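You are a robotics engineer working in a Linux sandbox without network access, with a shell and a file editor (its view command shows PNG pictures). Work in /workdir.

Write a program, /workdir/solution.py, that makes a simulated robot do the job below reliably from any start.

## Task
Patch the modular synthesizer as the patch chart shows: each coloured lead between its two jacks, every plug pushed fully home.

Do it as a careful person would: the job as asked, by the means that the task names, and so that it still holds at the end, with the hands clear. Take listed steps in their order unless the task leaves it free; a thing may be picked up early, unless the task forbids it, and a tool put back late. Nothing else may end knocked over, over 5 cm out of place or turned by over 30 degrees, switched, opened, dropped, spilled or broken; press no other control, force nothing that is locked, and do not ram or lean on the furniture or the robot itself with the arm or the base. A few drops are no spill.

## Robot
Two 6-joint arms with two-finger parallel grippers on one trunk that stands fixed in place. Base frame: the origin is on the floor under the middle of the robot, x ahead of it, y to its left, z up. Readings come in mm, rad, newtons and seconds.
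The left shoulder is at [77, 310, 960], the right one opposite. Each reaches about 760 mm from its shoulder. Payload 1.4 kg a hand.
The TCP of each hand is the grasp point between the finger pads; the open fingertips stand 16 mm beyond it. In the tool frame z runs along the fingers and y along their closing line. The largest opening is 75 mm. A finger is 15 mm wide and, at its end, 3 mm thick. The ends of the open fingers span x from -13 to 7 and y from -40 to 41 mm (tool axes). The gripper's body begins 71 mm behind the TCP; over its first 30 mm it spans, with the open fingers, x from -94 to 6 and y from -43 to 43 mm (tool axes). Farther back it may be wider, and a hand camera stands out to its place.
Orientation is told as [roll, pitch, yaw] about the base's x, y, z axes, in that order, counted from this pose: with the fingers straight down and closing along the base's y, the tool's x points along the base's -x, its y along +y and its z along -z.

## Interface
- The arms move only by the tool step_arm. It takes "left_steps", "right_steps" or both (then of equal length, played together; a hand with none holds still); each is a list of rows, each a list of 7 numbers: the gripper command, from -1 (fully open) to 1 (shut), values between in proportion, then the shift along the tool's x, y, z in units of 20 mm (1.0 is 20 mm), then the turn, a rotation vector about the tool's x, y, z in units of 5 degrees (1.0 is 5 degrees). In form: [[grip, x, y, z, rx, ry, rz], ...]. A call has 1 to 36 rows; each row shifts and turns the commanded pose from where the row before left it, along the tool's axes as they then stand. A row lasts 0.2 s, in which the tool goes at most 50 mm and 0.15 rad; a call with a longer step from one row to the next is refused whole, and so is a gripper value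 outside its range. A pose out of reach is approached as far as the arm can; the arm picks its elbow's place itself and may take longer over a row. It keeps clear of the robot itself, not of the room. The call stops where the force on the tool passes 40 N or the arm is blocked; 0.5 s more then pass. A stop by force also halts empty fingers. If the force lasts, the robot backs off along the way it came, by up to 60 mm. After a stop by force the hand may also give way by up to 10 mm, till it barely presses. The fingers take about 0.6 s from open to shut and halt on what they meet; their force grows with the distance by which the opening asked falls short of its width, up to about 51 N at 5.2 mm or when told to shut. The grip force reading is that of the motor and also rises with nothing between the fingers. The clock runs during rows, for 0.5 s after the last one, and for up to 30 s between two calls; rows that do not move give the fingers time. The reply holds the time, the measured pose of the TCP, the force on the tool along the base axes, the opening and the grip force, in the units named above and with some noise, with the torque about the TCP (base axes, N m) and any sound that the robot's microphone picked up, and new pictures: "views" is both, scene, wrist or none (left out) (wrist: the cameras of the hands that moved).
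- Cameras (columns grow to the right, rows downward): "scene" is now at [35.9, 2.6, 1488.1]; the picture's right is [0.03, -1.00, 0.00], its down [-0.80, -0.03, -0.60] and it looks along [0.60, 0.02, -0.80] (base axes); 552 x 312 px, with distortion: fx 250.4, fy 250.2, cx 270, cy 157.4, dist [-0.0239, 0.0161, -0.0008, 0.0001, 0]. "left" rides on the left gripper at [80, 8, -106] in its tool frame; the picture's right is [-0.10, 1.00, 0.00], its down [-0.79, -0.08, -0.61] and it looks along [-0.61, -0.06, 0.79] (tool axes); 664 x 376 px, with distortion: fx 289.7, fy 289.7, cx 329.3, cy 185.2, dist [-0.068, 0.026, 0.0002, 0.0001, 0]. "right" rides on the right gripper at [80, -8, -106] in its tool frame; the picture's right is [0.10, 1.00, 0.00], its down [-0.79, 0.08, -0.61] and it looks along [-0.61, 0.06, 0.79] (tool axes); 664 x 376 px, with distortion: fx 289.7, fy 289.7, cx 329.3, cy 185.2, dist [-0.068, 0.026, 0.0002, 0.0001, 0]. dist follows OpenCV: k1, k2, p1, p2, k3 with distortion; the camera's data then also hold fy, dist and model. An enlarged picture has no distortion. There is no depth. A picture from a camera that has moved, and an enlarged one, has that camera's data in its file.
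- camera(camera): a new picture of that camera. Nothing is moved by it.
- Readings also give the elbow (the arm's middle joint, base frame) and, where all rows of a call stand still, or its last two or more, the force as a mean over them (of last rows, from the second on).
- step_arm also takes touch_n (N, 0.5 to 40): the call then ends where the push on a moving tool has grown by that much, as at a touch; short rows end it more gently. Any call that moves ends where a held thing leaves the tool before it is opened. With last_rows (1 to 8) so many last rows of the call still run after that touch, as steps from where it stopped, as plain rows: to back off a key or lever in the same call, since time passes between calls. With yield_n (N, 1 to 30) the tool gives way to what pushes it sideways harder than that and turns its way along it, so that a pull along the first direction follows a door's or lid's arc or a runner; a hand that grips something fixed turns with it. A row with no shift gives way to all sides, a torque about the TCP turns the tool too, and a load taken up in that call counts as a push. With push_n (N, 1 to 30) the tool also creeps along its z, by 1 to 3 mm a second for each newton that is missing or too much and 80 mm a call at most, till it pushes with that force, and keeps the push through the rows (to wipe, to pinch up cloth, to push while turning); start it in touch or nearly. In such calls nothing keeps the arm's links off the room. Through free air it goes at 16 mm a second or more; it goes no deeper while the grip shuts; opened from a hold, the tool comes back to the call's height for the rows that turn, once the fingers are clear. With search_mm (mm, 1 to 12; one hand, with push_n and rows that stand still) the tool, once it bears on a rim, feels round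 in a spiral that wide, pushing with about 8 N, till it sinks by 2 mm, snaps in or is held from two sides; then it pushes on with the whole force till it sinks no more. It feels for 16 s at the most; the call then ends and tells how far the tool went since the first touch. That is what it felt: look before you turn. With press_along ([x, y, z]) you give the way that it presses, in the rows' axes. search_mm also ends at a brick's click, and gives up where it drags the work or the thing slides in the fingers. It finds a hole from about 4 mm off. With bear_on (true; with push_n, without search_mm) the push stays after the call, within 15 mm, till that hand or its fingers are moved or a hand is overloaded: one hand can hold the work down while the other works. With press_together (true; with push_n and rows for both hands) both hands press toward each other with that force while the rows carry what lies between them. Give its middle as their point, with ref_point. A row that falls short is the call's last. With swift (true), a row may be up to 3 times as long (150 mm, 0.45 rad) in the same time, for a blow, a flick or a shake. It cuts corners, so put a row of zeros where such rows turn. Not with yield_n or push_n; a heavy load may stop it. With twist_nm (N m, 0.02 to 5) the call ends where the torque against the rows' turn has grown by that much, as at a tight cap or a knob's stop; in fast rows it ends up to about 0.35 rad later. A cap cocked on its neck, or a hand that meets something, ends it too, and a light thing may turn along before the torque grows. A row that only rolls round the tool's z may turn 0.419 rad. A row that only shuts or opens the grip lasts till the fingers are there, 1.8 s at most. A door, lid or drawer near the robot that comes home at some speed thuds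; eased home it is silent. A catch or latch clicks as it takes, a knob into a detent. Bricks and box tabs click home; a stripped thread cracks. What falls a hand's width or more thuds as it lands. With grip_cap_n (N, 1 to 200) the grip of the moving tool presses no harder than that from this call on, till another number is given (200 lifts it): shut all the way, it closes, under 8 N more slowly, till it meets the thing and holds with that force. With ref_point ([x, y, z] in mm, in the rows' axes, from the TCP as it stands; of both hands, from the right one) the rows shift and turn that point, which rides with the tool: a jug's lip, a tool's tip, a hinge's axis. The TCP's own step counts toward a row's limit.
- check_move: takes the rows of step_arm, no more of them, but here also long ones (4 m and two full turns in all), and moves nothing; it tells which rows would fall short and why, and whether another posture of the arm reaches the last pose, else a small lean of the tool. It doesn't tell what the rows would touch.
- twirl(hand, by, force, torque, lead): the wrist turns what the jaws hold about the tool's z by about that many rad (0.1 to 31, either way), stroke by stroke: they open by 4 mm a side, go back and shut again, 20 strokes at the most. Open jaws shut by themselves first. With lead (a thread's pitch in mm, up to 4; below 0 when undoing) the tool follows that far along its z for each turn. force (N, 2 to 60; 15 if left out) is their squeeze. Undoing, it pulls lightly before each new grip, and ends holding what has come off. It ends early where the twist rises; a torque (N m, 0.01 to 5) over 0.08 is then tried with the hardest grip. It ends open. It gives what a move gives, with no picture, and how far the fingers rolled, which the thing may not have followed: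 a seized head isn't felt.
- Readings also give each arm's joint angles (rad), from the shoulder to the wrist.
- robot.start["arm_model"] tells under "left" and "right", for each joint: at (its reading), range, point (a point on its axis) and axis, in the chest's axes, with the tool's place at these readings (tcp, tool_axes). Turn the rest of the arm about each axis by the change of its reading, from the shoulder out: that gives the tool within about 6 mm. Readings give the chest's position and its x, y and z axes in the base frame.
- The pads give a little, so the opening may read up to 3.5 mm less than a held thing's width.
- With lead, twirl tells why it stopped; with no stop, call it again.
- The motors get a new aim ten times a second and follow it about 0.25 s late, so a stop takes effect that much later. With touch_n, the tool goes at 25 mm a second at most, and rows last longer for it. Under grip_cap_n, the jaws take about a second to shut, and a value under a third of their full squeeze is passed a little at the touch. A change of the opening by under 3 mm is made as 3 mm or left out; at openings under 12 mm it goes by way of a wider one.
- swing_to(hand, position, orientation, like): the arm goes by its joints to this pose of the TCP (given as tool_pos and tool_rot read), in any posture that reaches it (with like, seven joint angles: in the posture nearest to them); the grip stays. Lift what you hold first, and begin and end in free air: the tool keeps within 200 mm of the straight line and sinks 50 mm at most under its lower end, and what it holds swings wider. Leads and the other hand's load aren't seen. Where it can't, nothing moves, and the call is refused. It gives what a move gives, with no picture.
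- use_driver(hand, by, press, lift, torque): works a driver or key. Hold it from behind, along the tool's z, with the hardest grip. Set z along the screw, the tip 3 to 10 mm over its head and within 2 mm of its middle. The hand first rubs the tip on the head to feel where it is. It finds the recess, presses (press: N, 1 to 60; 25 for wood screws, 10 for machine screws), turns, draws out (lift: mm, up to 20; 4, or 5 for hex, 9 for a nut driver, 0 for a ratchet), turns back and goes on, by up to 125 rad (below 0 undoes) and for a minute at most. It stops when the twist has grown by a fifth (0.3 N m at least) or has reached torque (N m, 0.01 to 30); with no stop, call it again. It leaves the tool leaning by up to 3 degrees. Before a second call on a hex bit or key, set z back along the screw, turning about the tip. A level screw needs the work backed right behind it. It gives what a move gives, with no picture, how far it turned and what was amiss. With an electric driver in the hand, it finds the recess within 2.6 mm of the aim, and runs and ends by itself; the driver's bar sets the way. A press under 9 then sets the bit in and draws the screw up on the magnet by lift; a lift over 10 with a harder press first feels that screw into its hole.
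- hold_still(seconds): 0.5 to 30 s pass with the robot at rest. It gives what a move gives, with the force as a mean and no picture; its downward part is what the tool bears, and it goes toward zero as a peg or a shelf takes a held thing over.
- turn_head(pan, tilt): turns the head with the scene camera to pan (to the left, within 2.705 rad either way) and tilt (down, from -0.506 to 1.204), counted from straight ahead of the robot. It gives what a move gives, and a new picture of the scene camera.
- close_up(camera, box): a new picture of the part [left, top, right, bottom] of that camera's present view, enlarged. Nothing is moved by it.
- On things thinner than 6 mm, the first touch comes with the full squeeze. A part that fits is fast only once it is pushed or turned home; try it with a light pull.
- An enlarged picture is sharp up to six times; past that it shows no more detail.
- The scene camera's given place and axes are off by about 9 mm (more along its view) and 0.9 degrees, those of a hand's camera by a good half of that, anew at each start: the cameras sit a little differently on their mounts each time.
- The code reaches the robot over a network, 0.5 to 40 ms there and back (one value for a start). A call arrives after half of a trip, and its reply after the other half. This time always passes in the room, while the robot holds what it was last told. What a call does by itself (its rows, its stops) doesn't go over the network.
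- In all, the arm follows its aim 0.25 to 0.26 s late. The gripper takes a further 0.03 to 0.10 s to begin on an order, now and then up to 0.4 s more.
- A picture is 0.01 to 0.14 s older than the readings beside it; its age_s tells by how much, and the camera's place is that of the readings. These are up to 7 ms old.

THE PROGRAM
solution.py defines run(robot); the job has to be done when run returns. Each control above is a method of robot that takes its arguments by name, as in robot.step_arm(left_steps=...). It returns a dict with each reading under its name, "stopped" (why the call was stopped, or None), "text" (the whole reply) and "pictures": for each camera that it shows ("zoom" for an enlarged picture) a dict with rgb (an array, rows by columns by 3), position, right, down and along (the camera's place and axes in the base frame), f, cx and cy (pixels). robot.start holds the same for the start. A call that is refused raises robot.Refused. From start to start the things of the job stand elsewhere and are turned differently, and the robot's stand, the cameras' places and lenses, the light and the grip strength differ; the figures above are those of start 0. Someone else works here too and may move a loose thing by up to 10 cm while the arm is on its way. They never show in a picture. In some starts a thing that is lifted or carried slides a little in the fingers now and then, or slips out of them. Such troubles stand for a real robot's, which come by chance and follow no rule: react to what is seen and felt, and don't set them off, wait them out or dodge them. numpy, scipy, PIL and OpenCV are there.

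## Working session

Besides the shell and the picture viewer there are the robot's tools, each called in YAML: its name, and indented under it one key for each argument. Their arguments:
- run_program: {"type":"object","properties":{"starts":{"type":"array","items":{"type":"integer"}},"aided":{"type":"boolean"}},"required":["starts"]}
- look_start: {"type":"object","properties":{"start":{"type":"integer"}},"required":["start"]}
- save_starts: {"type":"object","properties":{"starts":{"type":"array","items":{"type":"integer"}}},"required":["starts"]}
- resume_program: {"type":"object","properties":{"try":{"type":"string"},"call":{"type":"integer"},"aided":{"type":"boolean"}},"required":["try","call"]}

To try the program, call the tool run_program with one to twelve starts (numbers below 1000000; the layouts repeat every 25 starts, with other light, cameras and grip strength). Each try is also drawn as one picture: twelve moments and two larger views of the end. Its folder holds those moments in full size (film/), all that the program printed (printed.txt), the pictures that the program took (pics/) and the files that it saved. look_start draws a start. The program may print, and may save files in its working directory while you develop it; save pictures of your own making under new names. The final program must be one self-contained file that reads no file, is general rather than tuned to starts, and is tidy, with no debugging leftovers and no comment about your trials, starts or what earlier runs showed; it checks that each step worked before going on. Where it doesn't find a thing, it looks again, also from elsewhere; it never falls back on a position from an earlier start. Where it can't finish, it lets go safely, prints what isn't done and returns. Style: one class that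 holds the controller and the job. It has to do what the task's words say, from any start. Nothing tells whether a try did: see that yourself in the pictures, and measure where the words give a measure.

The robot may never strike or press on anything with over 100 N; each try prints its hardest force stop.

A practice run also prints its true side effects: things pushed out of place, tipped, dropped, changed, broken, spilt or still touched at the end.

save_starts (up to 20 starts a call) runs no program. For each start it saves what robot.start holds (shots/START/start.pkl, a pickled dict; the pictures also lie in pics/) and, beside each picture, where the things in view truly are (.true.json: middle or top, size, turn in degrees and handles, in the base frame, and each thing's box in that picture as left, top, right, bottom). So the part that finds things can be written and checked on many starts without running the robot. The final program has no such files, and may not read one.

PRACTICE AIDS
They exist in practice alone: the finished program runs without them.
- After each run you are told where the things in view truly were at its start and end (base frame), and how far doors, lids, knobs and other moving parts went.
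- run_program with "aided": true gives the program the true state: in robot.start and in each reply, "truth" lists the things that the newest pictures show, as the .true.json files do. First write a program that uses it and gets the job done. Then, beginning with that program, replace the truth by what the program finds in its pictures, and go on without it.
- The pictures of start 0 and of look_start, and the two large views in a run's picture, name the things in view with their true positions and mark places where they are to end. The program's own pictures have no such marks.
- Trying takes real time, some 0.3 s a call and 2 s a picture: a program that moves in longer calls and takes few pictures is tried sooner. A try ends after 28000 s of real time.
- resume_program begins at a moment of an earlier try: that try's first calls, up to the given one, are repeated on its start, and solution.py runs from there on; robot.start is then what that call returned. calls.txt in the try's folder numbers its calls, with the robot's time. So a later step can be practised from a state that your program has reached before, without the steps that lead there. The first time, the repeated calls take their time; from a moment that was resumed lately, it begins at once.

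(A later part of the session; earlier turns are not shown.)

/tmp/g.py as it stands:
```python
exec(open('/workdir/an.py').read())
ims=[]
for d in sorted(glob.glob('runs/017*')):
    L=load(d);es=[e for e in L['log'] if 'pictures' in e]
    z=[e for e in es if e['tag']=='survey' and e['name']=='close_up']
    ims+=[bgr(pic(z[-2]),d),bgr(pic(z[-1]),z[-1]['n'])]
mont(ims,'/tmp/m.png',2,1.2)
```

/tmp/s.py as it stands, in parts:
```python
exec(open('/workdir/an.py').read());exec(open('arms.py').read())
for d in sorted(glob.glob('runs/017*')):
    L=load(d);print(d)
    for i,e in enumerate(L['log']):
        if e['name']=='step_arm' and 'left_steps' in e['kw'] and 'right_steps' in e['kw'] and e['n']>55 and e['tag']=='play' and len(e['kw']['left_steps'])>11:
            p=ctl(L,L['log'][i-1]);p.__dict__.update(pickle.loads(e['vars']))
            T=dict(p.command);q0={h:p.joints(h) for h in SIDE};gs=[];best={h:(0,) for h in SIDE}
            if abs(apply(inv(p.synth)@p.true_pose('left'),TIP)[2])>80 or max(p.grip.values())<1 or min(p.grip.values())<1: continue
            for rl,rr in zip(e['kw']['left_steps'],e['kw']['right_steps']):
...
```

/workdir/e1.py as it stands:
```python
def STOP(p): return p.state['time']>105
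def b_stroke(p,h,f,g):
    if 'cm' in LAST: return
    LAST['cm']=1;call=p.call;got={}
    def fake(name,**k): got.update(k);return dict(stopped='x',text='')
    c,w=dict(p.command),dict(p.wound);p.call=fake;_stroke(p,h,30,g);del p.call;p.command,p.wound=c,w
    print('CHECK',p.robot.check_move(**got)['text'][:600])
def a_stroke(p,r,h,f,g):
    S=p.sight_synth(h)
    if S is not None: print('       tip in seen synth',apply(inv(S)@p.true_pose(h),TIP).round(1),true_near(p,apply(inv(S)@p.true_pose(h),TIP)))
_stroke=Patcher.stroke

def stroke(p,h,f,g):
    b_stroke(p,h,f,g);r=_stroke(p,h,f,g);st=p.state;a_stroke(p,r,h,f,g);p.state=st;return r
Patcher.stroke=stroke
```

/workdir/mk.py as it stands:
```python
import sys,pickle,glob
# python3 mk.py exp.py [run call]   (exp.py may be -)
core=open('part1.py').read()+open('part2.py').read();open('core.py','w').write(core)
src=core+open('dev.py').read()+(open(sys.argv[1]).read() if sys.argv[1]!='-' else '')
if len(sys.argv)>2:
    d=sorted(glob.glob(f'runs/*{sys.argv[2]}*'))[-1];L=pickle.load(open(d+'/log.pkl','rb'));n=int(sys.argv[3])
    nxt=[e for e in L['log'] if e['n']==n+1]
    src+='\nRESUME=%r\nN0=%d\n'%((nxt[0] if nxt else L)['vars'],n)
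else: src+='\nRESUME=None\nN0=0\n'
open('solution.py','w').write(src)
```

```bash
cd /workdir; for s in 21 6 0 10; do echo == $s; sed -n '/LAY_LEAD/,$p' runs/018_start$s/printed.txt | grep -E 'stroke|seen synth|heard|STOPP|SEAT|jack|CHECK|row|LAY|TAKE|SURV|  (green|yellow)|None$' | grep -v -- '-> None'| cut -c1-210; done
```

```text
== 21
[22 t20] LAY_LEAD green right [214.0, -156.0, -2.0, 30.0, 36.0] 42 67.0 False
[33 t42] SURVEY True synth [-0.04  0.04] -0.0 true (array([ 451., -120.]), np.float64(0.0))
     green [ -60.2 -222.2   -7. ] hd-1 pitch-0.0 TRUE [ -62. -222.   -7.] hd-1 tilt90 err [ 1.8 -0.2  0. ]
     green [ -60.  -173.2    2. ] hd-1 pitch-0.0 TRUE [ -63. -173.    3.] hd-1 tilt95 err [ 3.  -0.2 -1. ]
[33 t42] TAKE_PLUG green right [-47.0, -173.0, 18.0, -0.0, 180.0]
[66 t70] SEAT right 7 7.816291450429937
[71 t77]    stroke 30 7.8 False r tip[-19.7 -82.6  27.9] lag[0. 0. 0.] w11.2[0.6, 0.0, -0.2] | l tip[ 25.7 -24.1  72.8] lag[0. 0. 0.] w0.0[0.5, 0.3, 1.1]
CHECK every row is in reach
    > 73 heard: snap
[73 t81]    stroke 22.0 7.8 True r tip[-13.2 -82.7  28. ] lag[-1.3  0.   0.2] w10.9[-3.5, -0.5, 2.1] | l tip[ 25.9 -25.1  73.2] lag[ 0.1 -0.9  3.4] w0.0[6.2, -3.8, 0.4]
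       tip in seen synth [-15.  -81.3  28.1]  TRUE [-12. -83.  30.] hd0 tilt90 err [-3.   1.7 -1.9]
[78 t87] SURVEY True synth [ 0.28 -0.14] 0.0 true (array([ 451., -120.]), np.float64(0.0))
    jack 7 gap -1.5 True  TRUE [-12. -83.  30.] hd0 tilt91 err [2.  0.5 0. ]
     green [ -70.  -233.9   -7. ] hd-55 pitch-0.0 TRUE [ -72. -233.   -5.] hd-56 tilt85 err [ 2.  -0.9 -2. ]
[78 t87] TAKE_PLUG green right [-63.0, -245.0, 9.0, -54.0, 180.0]
[97 t106] SEAT right 4 9.186937059384153
[103 t117]    stroke 22.0 9.2 True r tip[-12.7  15.9  30.4] lag[-2.9 -0.6  0.1] w10.9[-3.1, 0.7, 2.1] | l tip[25.2 73.8 73. ] lag[ 0.1 -0.5  3.1] w0.0[-5.3, 2.7, 0.6]
       tip in seen synth [-15.5  17.6  30.1]  TRUE [-14.  16.  29.] hd0 tilt92 err [-1.5  1.6  1.1]
    > 105 heard: snap
[105 t121]    stroke 26.0 2.9 True r tip[-11.4  15.9  30.7] lag[-1.5 -0.   0.3] w10.9[-2.2, -0.6, 2.3] | l tip[25.7 73.2 73.3] lag[ 0.5 -0.5  3.2] w0.0[-1.1, 1.4, -1.5]
       tip in seen synth [-13.9  17.5  30.2]  TRUE [-13.  16.  29.] hd0 tilt92 err [-0.9  1.5  1.2]
[110 t126] SURVEY True synth [ 0.18 -0.05] 0.1 true (array([ 451., -120.]), np.float64(0.0))
    jack 4 gap -1.4 True  TRUE [-13.  16.  29.] hd1 tilt92 err [2.9 0.5 1. ]
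    jack 7 gap -1.6 True  TRUE [-12. -82.  30.] hd-1 tilt90 err [ 2.1 -0.5  0. ]
== 6
[22 t19] LAY_LEAD yellow left [210.0, 156.0, -2.0, -30.0, 27.0] 42 67.0 False
[24 t24]   plug None
[28 t29] SURVEY True synth [ 0.02 -0.01] -0.0 true (array([450.,  80.]), np.float64(0.0))
[28 t29] LAY_LEAD yellow left [190.0, 157.0, -2.0, -30.0, 27.0] 32 87.0 False
[39 t51] SURVEY True synth [-0.01 -0.04] -0.0 true (array([451.,  80.]), np.float64(0.0))
     yellow [-54.4 173.7   2. ] hd0 pitch-0.0 TRUE [-56. 174.   3.] hd2 tilt94 err [ 1.6 -0.3 -1. ]
     yellow [-47.2 226.4  -7. ] hd0 pitch-0.0 TRUE [-47. 227.  -7.] hd3 tilt90 err [-0.2 -0.6  0. ]
[39 t51] TAKE_PLUG yellow left [-41.0, 174.0, 18.0, -0.0, 180.0]
[59 t69] SEAT left 2 8.37724734339034
[64 t76]    stroke 30 8.4 False l tip[-23.6  83.2  28.6] lag[0. 0. 0.] w10.9[-1.7, 0.1, 1.8] | r tip[25.4 24.3 73.6] lag[0. 0. 0.] w0.0[-1.1, -1.8, 2.7]
CHECK every row is in reach
    > 66 stopped in row 8 (left hand): the force on the tool passed its limit at 40 N (the readings are from after the stop); the commanded pose is now the measured one
    STOPPED 66 stopped in row 8 (left hand): the force on the tool passed its limit at 40 N (the readings are from after the stop); the commanded pose is now the measured one
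[66 t78]    stroke 22.0 8.4 False l tip[-21.4  84.7  28.9] lag[0. 0. 0.] w10.9[-2.0, -1.5, 0.2] | r tip[26.2 26.6 74.3] lag[0. 0. 0.] w0.0[-2.4, -2.1, 1.3]
       tip in seen synth [-21.1  82.6  28.6]  TRUE [-16.  82.  29.] hd0 tilt93 err [-5.1  0.6 -0.4]
[71 t83] SURVEY True synth [-0.09  0.08] 0.0 true (array([450.,  80.]), np.float64(0.0))
    jack 2 gap 5.2 False  TRUE [-16.  83.  29.] hd0 tilt92 err [-0.7 -0.5  1. ]
     yellow [-56.9 232.2  -7. ] hd48 pitch-0.0 TRUE [-56. 231.  -5.] hd48 tilt85 err [-0.9  1.2 -2. ]
[71 t83] SEAT left 2 5.209950994966107
[77 t95]    stroke 22.0 5.2 True l tip[-14.   84.5  31. ] lag[-1.6  3.5 -0.2] w10.9[-8.0, 1.3, 3.4] | r tip[19.3 23.6 72.9] lag[-5.  -0.2  2.2] w0.0[-0.2, -1.0, 1.8]
       tip in seen synth [-14.   82.5  30.8]  TRUE [-15.  83.  29.] hd0 tilt92 err [ 1.  -0.5  1.8]
    > 79 heard: snap
    > 79 stopped in row 9 (right hand): the arm was blocked (hand on something outside); the commanded pose is now the measured one
    STOPPED 79 stopped in row 9 (right hand): the arm was blocked (hand on something outside); the commanded pose is now the measured one
[79 t97]    stroke 26.0 1.8 False l tip[-12.3  84.5  31.6] lag[0. 0. 0.] w10.9[-0.5, -2.4, -2.2] | r tip[22.2 27.2 74.4] lag[0. 0. 0.] w0.0[-5.9, -4.5, 1.1]
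       tip in seen synth [-12.2  82.6  30.9]  TRUE [-13.  83.  29.] hd0 tilt92 err [ 0.8 -0.4  1.9]
[84 t102] SURVEY True synth [-0.22  0.2 ] -0.0 true (array([450.,  80.]), np.float64(0.0))
    jack 2 gap 1.6 True  TRUE [-13.  83.  29.] hd0 tilt92 err [-0.1 -0.5  1. ]
[84 t102] TAKE_PLUG yellow left [-49.0, 244.0, 9.0, 54.0, 180.0]
[106 t123] SEAT left 1 9.440397844860382
    > 112 stopped in row 9 (right hand): the arm was blocked (hand on something outside); the commanded pose is now the measured one
    STOPPED 112 stopped in row 9 (right hand): the arm was blocked (hand on something outside); the commanded pose is now the measured one
[112 t132]    stroke 26.0 9.4 False l tip[-20.6 117.6  28.5] lag[0. 0. 0.] w10.9[-2.6, -0.1, -3.2] | r tip[10.9 60.  72.1] lag[0. 0. 0.] w0.0[-7.0, -6.7, 5.1]
       tip in seen synth [-20.2 115.7  28.5]  TRUE [-16. 116.  29.] hd0 tilt93 err [-4.2 -0.3 -0.5]
[117 t138] SURVEY True synth [-0.25  0.38] -0.1 true (array([450.,  80.]), np.float64(0.0))
    jack 1 gap 4.4 False  TRUE [-16. 116.  30.] hd0 tilt90 err [ 0.1 -0.5  0. ]
    jack 2 gap 1.6 True  TRUE [-13.  83.  30.] hd0 tilt91 err [-0.1 -0.5  0. ]
== 0
[22 t19] LAY_LEAD yellow left [213.0, 156.0, -2.0, -30.0, 39.0] 42 67.0 False
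[33 t41] SURVEY True synth [ 0.02 -0.06] -0.0 true (array([451., -20.]), np.float64(0.0))
     yellow [-62.1 170.8   2. ] hd-0 pitch-0.0 TRUE [-65. 171.   3.] hd-1 tilt95 err [ 2.9 -0.2 -1. ]
     yellow [-57.4 223.1  -7. ] hd-0 pitch-0.0 TRUE [-59. 224.  -7.] hd0 tilt91 err [ 1.6 -0.9  0. ]
[33 t41] TAKE_PLUG yellow left [-49.0, 171.0, 18.0, -0.0, 180.0]
[54 t62] SEAT left 2 8.64209808000922
[59 t68]    stroke 30 8.6 False l tip[-19.6  82.1  31. ] lag[0. 0. 0.] w11.2[-1.4, 1.4, 1.7] | r tip[24.3 24.3 74.5] lag[0. 0. 0.] w0.0[-3.7, -1.5, 2.3]
CHECK every row is in reach
    > 61 heard: snap
[61 t72]    stroke 22.0 8.6 True l tip[-12.1  82.9  31.4] lag[-1.   0.6  0.5] w11.1[1.0, -0.8, 0.8] | r tip[25.8 24.5 74.9] lag[1.5 0.1 3.3] w0.0[6.2, 1.5, -0.6]
       tip in seen synth [-13.1  82.4  29.4]  TRUE [-12.  82.  30.] hd0 tilt90 err [-1.1  0.4 -0.6]
[66 t76] SURVEY True synth [0.14 0.06] -0.1 true (array([451., -20.]), np.float64(0.0))
    jack 2 gap -0.9 True  TRUE [-12.  83.  30.] hd0 tilt90 err [ 1.4 -0.5  0. ]
     yellow [-64.8 234.1  -7. ] hd54 pitch-0.0 TRUE [-66. 232.  -5.] hd53 tilt85 err [ 1.2  2.1 -2. ]
[66 t76] TAKE_PLUG yellow left [-57.0, 245.0, 9.0, 54.0, 180.0]
[101 t108] SEAT left 1 11.18120994784874
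[107 t118]    stroke 22.0 11.2 True l tip[-17.  117.   31.6] lag[-5.5  1.5  0.1] w11.1[-5.4, 2.2, 2.1] | r tip[26.8 58.4 74.6] lag[ 0.6 -0.1  3.3] w0.0[-0.6, -0.5, 0.0]
       tip in seen synth [-18.5 115.6  30.1]  TRUE [-17. 116.  29.] hd0 tilt93 err [-1.5 -0.4  1.1]
    > 109 heard: snap
    > 109 stopped in row 11 (right hand): the arm was blocked (hand on something outside); the commanded pose is now the measured one
    STOPPED 109 stopped in row 11 (right hand): the arm was blocked (hand on something outside); the commanded pose is now the measured one
[109 t121]    stroke 26.0 5.6 False l tip[-12.6 117.3  32.3] lag[0. 0. 0.] w11.1[-2.5, 0.8, 0.0] | r tip[30.8 58.  73.8] lag[0. 0. 0.] w0.0[1.7, -1.2, 0.6]
       tip in seen synth [-13.8 115.6  30.4]  TRUE [-12. 116.  29.] hd0 tilt92 err [-1.8 -0.4  1.4]
[114 t125] SURVEY True synth [0.24 0.28] -0.2 true (array([451., -20.]), np.float64(0.0))
    jack 1 gap 1.3 True  TRUE [-12. 116.  29.] hd0 tilt92 err [-0.8 -0.5  1. ]
    jack 2 gap -0.9 True  TRUE [-12.  83.  30.] hd0 tilt90 err [ 1.4 -0.5  0. ]
== 10
[22 t19] LAY_LEAD green right [210.0, -156.0, -2.0, 30.0, 33.0] 42 67.0 False
[33 t43] SURVEY True synth [-0.09  0.01] -0.0 true (array([451.,  30.]), np.float64(0.0))
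     green [ -55.8 -171.4    2. ] hd-6 pitch-0.0 TRUE [ -58. -171.    3.] hd-4 tilt94 err [ 2.2 -0.4 -1. ]
     green [ -55.3 -217.3   -7. ] hd0 pitch-0.0 TRUE [ -57. -216.   -7.] hd2 tilt90 err [ 1.7 -1.3  0. ]
[33 t43] TAKE_PLUG green right [-43.0, -173.0, 18.0, -6.0, 180.0]
[52 t62] SEAT right 7 8.117086378029096
[57 t69]    stroke 30 8.1 False r tip[-20.  -84.8  29.7] lag[0. 0. 0.] w11.0[-1.6, 1.8, 2.4] | l tip[ 25.3 -23.1  73.5] lag[0. 0. 0.] w0.0[-2.4, 1.3, 1.1]
CHECK every row is in reach
[59 t72]    stroke 22.0 8.1 True r tip[-14.8 -84.7  29.7] lag[-2.8  0.   0.2] w11.0[-5.4, -1.5, 4.7] | l tip[ 26.3 -24.   74.2] lag[ 1.1 -0.7  3.6] w0.0[-6.3, 2.9, 1.1]
       tip in seen synth [-16.6 -82.4  28.5]  TRUE [-14. -82.  29.] hd0 tilt92 err [-2.6 -0.4 -0.5]
    > 61 heard: snap
[61 t76]    stroke 26.0 3.0 True r tip[-13.3 -84.9  30.2] lag[-1.3 -0.2  0.6] w11.0[-2.1, 0.6, -0.6] | l tip[ 23.  -26.5  74. ] lag[-3.1 -2.3  2.7] w0.0[-5.0, 2.0, -1.6]
       tip in seen synth [-15.1 -82.4  28.6]  TRUE [-12. -83.  29.] hd0 tilt92 err [-3.1  0.6 -0.4]
[66 t81] SURVEY True synth [ 0.18 -0.19] 0.1 true (array([451.,  30.]), np.float64(0.0))
    jack 7 gap 0.7 True  TRUE [-12. -83.  30.] hd0 tilt91 err [-0.2  0.5  0. ]
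     green [ -66.1 -233.1   -7. ] hd-54 pitch-0.0 TRUE [ -68. -232.   -5.] hd-53 tilt85 err [ 1.9 -1.1 -2. ]
[66 t81] TAKE_PLUG green right [-58.0, -244.0, 9.0, -54.0, 180.0]
[114 t122] SEAT right 4 9.017528018229168
[120 t132]    stroke 26.0 9.0 True r tip[-14.8  14.7  30.6] lag[-2.2 -1.3  0.6] w11.0[-1.2, 2.2, 3.4] | l tip[27.  74.4 73.4] lag[ 0.4 -0.1  2.9] w0.0[-2.7, 1.2, 2.6]
       tip in seen synth [-17.7  16.3  29. ]  TRUE [-14.  16.  29.] hd0 tilt92 err [-3.7  0.3  0. ]
    > 122 heard: snap
    > 122 stopped in row 16 (left hand): the force on the tool passed its limit at 40 N (the readings are from after the stop); the commanded pose is now the measured one
    STOPPED 122 stopped in row 16 (left hand): the force on the tool passed its limit at 40 N (the readings are from after the stop); the commanded pose is now the measured one
[122 t136]    stroke 30.0 2.4 False r tip[-13.2  13.8  30.7] lag[0. 0. 0.] w11.0[0.4, 5.0, -0.7] | l tip[-59.4 102.7   7.1] lag[0. 0. 0.] w0.0[1.6, 0.0, -0.5]
       tip in seen synth [-16.2  16.3  29.1]  TRUE [-12.  16.  29.] hd0 tilt92 err [-4.2  0.3  0.1]
[127 t141] SURVEY True synth [ 0.58 -0.08] 0.2 true (array([451.,  30.]), np.float64(0.0))
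    jack 4 gap 0.6 True  TRUE [-12.  16.  29.] hd0 tilt92 err [-0.1  0.5  1. ]
    jack 7 gap 0.7 True  TRUE [-12. -82.  30.] hd-1 tilt90 err [-0.2 -0.5  0. ]
```

```bash
cd /workdir && python3 /tmp/s.py 2>/dev/null >/dev/null; sed -i "s/runs\/017\*/runs\/'+sys.argv[1]+'*/" /tmp/s.py; sed -i "s/if abs(apply(inv(p.synth)@p.true_pose('left'),TIP)\[2\])>80 or/if/; s/and e\['tag'\]=='play'/and e['tag']=='stroke'/" /tmp/s.py;  python3 /tmp/s.py 018 | cut -c1-170; sed -i "s/runs\/017\*/runs\/'+sys.argv[1]+'*/" /tmp/g.py; python3 /tmp/g.py 018
```

```text
runs/018_start0
61 15 gap 30.0 [12.  9. 13. 31. 28. 17. 17. 17. 17.] dt 3.7 None True
     l W [33.8 -5.9 -3.5  1.1  1.8  0.8] dq [-0.08 -0.02 -0.11 -0.31  0.14 -0.02] after [-12.1  82.9  31.4] [1.0, -0.8, 0.8] cond 6.0
     r W [ -5.7  -0.2 -25.4   0.3  -0.3  -0.2] dq [0.02 0.16 0.11 0.27 0.12 0.01] after [25.8 24.5 74.9] [6.2, 1.5, -0.6] cond 8.1
107 15 gap 31.0 [10.  7. 13. 36. 31. 23. 23. 23. 23.] dt 3.6 None False
     l W [38.2 -6.4 -5.2  1.2  2.4  0.8] dq [-0.08 -0.02 -0.12 -0.32  0.12 -0.02] after [-17.  117.   31.6] [-5.4, 2.2, 2.1] cond 6.1
     r W [ -5.8  -0.3 -25.4   0.3  -0.3  -0.2] dq [0.02 0.16 0.12 0.29 0.1  0.01] after [26.8 58.4 74.6] [-0.6, -0.5, 0.0] cond 8.6
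109 17 gap 30.0 [12.  8. 14. 36. 33. 40. 46. 46. 46.] dt 2.7 stopped in row 11 (right hand) True
     l W [34.3 -3.2 -2.6  0.6  1.2  0.4] dq [-0.08 -0.04 -0.12 -0.39  0.15 -0.01] after [-12.6 117.3  32.3] [-2.5, 0.8, 0.0] cond 6.0
     r W [ -6.6  -0.3 -29.4   0.3  -0.3  -0.2] dq [0.02 0.19 0.14 0.34 0.12 0.02] after [30.8 58.  73.8] [1.7, -1.2, 0.6] cond 8.6
runs/018_start10
59 15 gap 27.0 [10.  7.  7. 26. 15.  5.  5.  5.  5.] dt 3.7 None False
     l W [ -5.5   0.1 -25.5  -0.3  -0.3   0.2] dq [0.02 0.16 0.12 0.34 0.1  0.03] after [ 26.3 -24.   74.2] [-6.3, 2.9, 1.1] cond 7.5
     r W [32.3  5.  -3.3 -0.8  1.3 -0.6] dq [-0.09 -0.02 -0.09 -0.27  0.14 -0.01] after [-14.8 -84.7  29.7] [-5.4, -1.5, 4.7] cond 6.2
61 17 gap 23.0 [10.  7.  6. 24. 13. 19. 25. 25. 25.] dt 4.1 None True
     l W [ -6.2   0.1 -29.6  -0.3  -0.3   0.2] dq [0.02 0.18 0.14 0.4  0.11 0.03] after [ 23.  -26.5  74. ] [-5.0, 2.0, -1.6] cond 7.4
     r W [29.8  1.8 -1.2 -0.3  0.5 -0.2] dq [-0.09 -0.03 -0.09 -0.32  0.17 -0.  ] after [-13.3 -84.9  30.2] [-2.1, 0.6, -0.6] cond 6.1
120 17 gap 32.0 [13.  8.  7. 10. 22.  7.  8.  8.  8.] dt 4.0 None False
     l W [ -6.1  -0.2 -29.7  -0.2  -0.3   0.2] dq [0.01 0.17 0.13 0.33 0.18 0.03] after [27.  74.4 73.4] [-2.7, 1.2, 2.6] cond 7.2
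     r W [35.1  8.4 -2.2 -1.4  1.4 -1.1] dq [-0.14 -0.02 -0.09 -0.26  0.22 -0.02] after [-14.8  14.7  30.6] [-1.2, 2.2, 3.4] cond 6.7
122 19 gap 25.0 [14.  7.  6.  7. 24. 14. 15. 25. 25.] dt 3.7 stopped in row 16 (left hand): True
     l W [ -6.5  -0.2 -31.7  -0.2  -0.3   0.2] dq [0.01 0.18 0.14 0.36 0.19 0.04] after [-59.4 102.7   7.1] [1.6, 0.0, -0.5] cond 7.2
     r W [32.5  2.3 -0.6 -0.4  0.4 -0.3] dq [-0.14 -0.03 -0.08 -0.31  0.26 -0.  ] after [-13.2  13.8  30.7] [0.4, 5.0, -0.7] cond 6.8
runs/018_start21
73 15 gap 29.0 [ 7. 11. 22. 38. 50. 56. 56. 56. 56.] dt 3.8 None True
     l W [ -6.8   1.4 -25.3  -0.6  -0.5   0.3] dq [0.03 0.19 0.13 0.38 0.04 0.02] after [ 25.9 -25.1  73.2] [6.2, -3.8, 0.4] cond 11.2
     r W [34.8  2.1 -4.9 -0.3  1.7 -0.2] dq [-0.03 -0.03 -0.14 -0.37  0.05 -0.  ] after [-13.2 -82.7  28. ] [-3.5, -0.5, 2.1] cond 7.5
103 15 gap 29.0 [ 8.  7.  9. 36. 25. 26. 26. 26. 26.] dt 3.6 None False
     l W [ -5.7   0.2 -25.4  -0.4  -0.3   0.2] dq [0.02 0.17 0.12 0.35 0.08 0.02] after [25.2 73.8 73. ] [-5.3, 2.7, 0.6] cond 8.1
     r W [35.6  5.6 -4.6 -0.9  1.9 -0.7] dq [-0.07 -0.02 -0.12 -0.33  0.11 -0.01] after [-12.7  15.9  30.4] [-3.1, 0.7, 2.1] cond 6.3
105 17 gap 24.0 [ 9.  6. 10. 35. 26. 44. 50. 50. 50.] dt 4.2 None True
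     l W [ -6.4   0.2 -29.4  -0.4  -0.3   0.2] dq [0.02 0.19 0.14 0.41 0.09 0.03] after [25.7 73.2 73.3] [-1.1, 1.4, -1.5] cond 8.0
     r W [30.3  2.1 -1.4 -0.3  0.6 -0.2] dq [-0.07 -0.04 -0.12 -0.4   0.14 -0.  ] after [-11.4  15.9  30.7] [-2.2, -0.6, 2.3] cond 6.2
runs/018_start6
66 15 gap 38.0 [25. 24. 26. 42. 43. 38. 38. 38. 38.] dt 2.1 stopped in row 8 (left hand):  False
     l W [35.7 -2.2 -5.8  0.2  1.2 -0. ] dq [-0.06 -0.02 -0.12 -0.31  0.09 -0.01] after [-21.4  84.7  28.9] [-2.0, -1.5, 0.2] cond 8.1
     r W [ -6.1  -0.7 -25.3   0.4  -0.4  -0.2] dq [0.02 0.18 0.13 0.35 0.07 0.02] after [26.2 26.6 74.3] [-2.4, -2.1, 1.3] cond 9.5
77 16 gap 32.0 [23. 19. 18. 32. 30. 37. 37. 37. 37.] dt 3.8 None False
     l W [30.5 -1.4 -3.5  0.2  0.7 -0. ] dq [-0.05 -0.02 -0.11 -0.31  0.09 -0.01] after [-14.   84.5  31. ] [-8.0, 1.3, 3.4] cond 7.9
     r W [ -6.1  -0.7 -25.3   0.5  -0.4  -0.2] dq [0.02 0.18 0.12 0.35 0.07 0.02] after [19.3 23.6 72.9] [-0.2, -1.0, 1.8] cond 9.5
79 17 gap 26.0 [23. 23. 23. 39. 40. 51. 62. 62. 62.] dt 2.3 stopped in row 9 (right hand): True
     l W [28.9 -0.6 -1.2  0.1  0.3  0. ] dq [-0.05 -0.04 -0.12 -0.37  0.11 -0.  ] after [-12.3  84.5  31.6] [-0.5, -2.4, -2.2] cond 7.8
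     r W [ -6.9  -0.7 -29.3   0.5  -0.4  -0.2] dq [0.03 0.2  0.14 0.4  0.08 0.02] after [22.2 27.2 74.4] [-5.9, -4.5, 1.1] cond 9.5
112 18 gap 37.0 [24. 21. 19. 36. 37. 46. 80. 80. 80.] dt 2.3 stopped in row 9 (right hand): False
     l W [41.8 -1.3 -7.3  0.1  1.2 -0.2] dq [-0.05 -0.03 -0.15 -0.38  0.08 -0.01] after [-20.6 117.6  28.5] [-2.6, -0.1, -3.2] cond 8.9
     r W [ -7.4  -1.2 -29.3   0.6  -0.4  -0.3] dq [0.03 0.21 0.15 0.43 0.06 0.02] after [10.9 60.  72.1] [-7.0, -6.7, 5.1] cond 10.8
```

View /tmp/m.png

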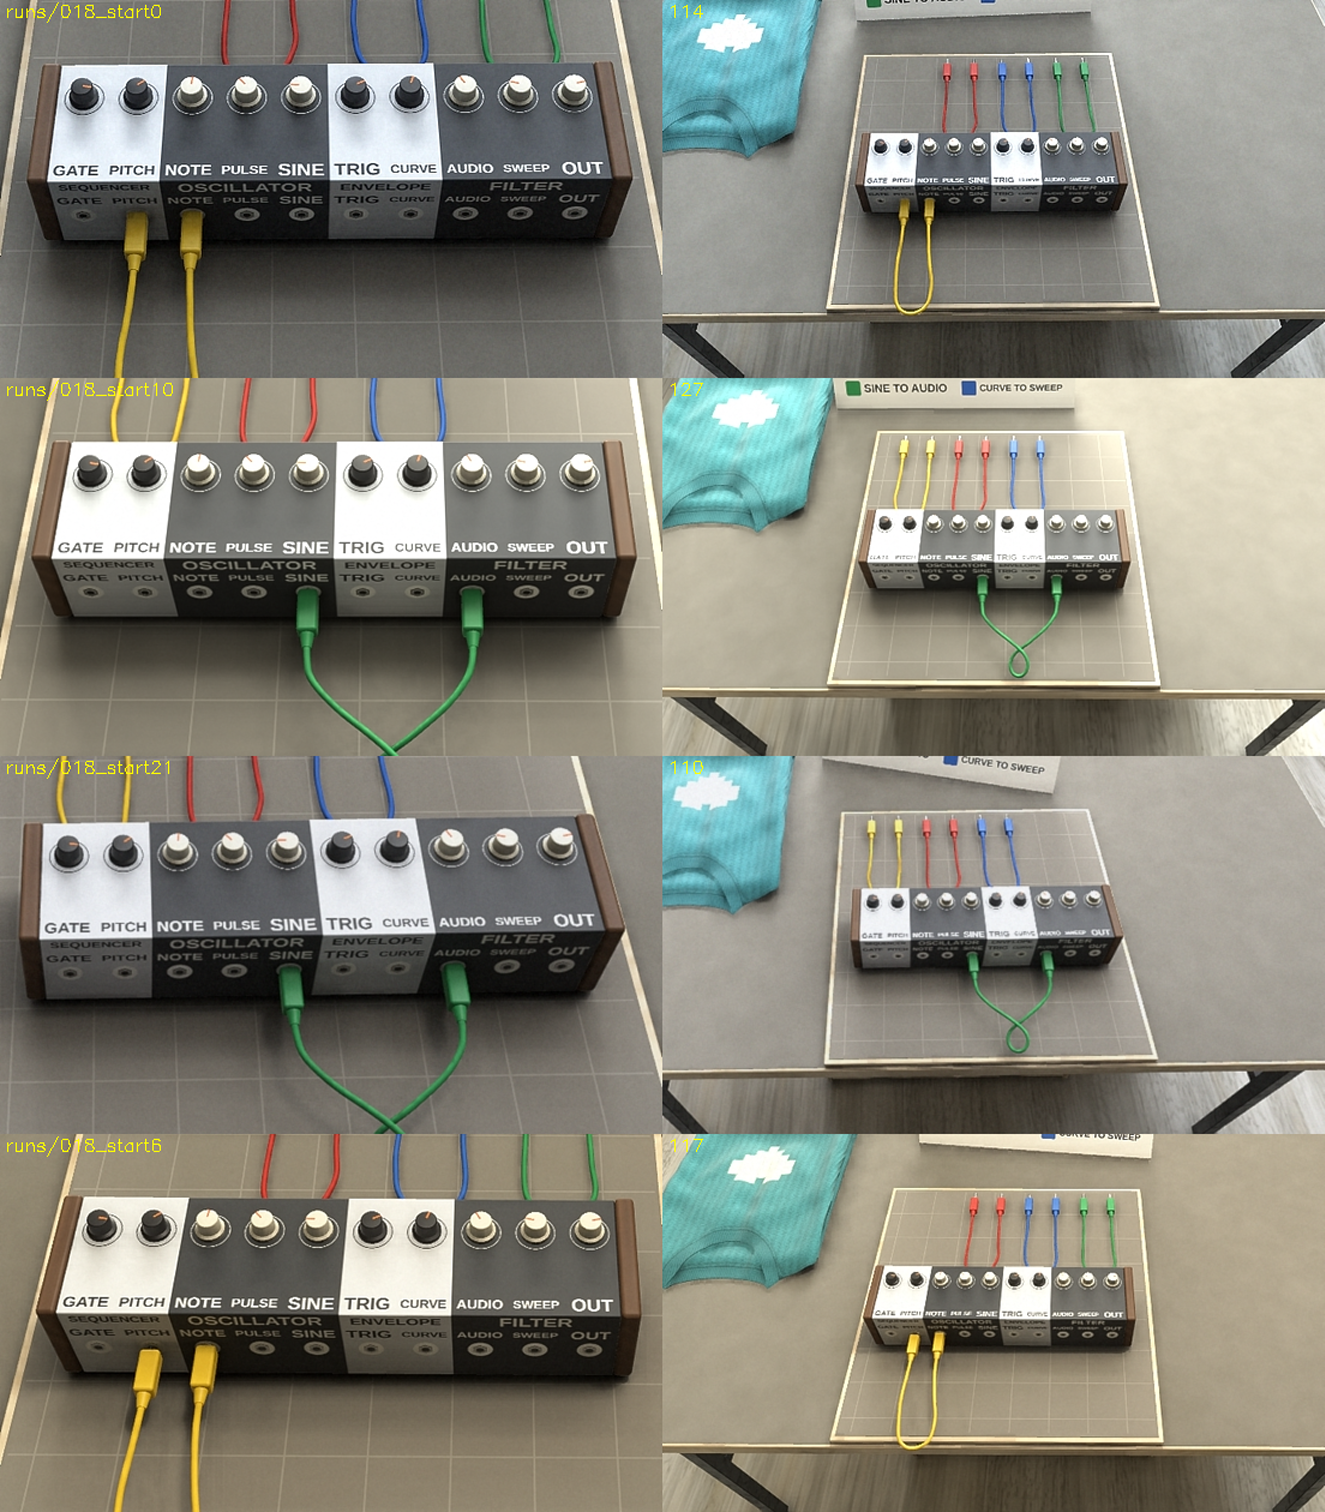

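```bash
cd /workdir && wc -l part1.py part2.py dev.py e1.py mk.py mock.py
```

```text
  479 part1.py
  693 part2.py
  103 dev.py
   15 e1.py
   10 mk.py
   56 mock.py
 1356 total
```

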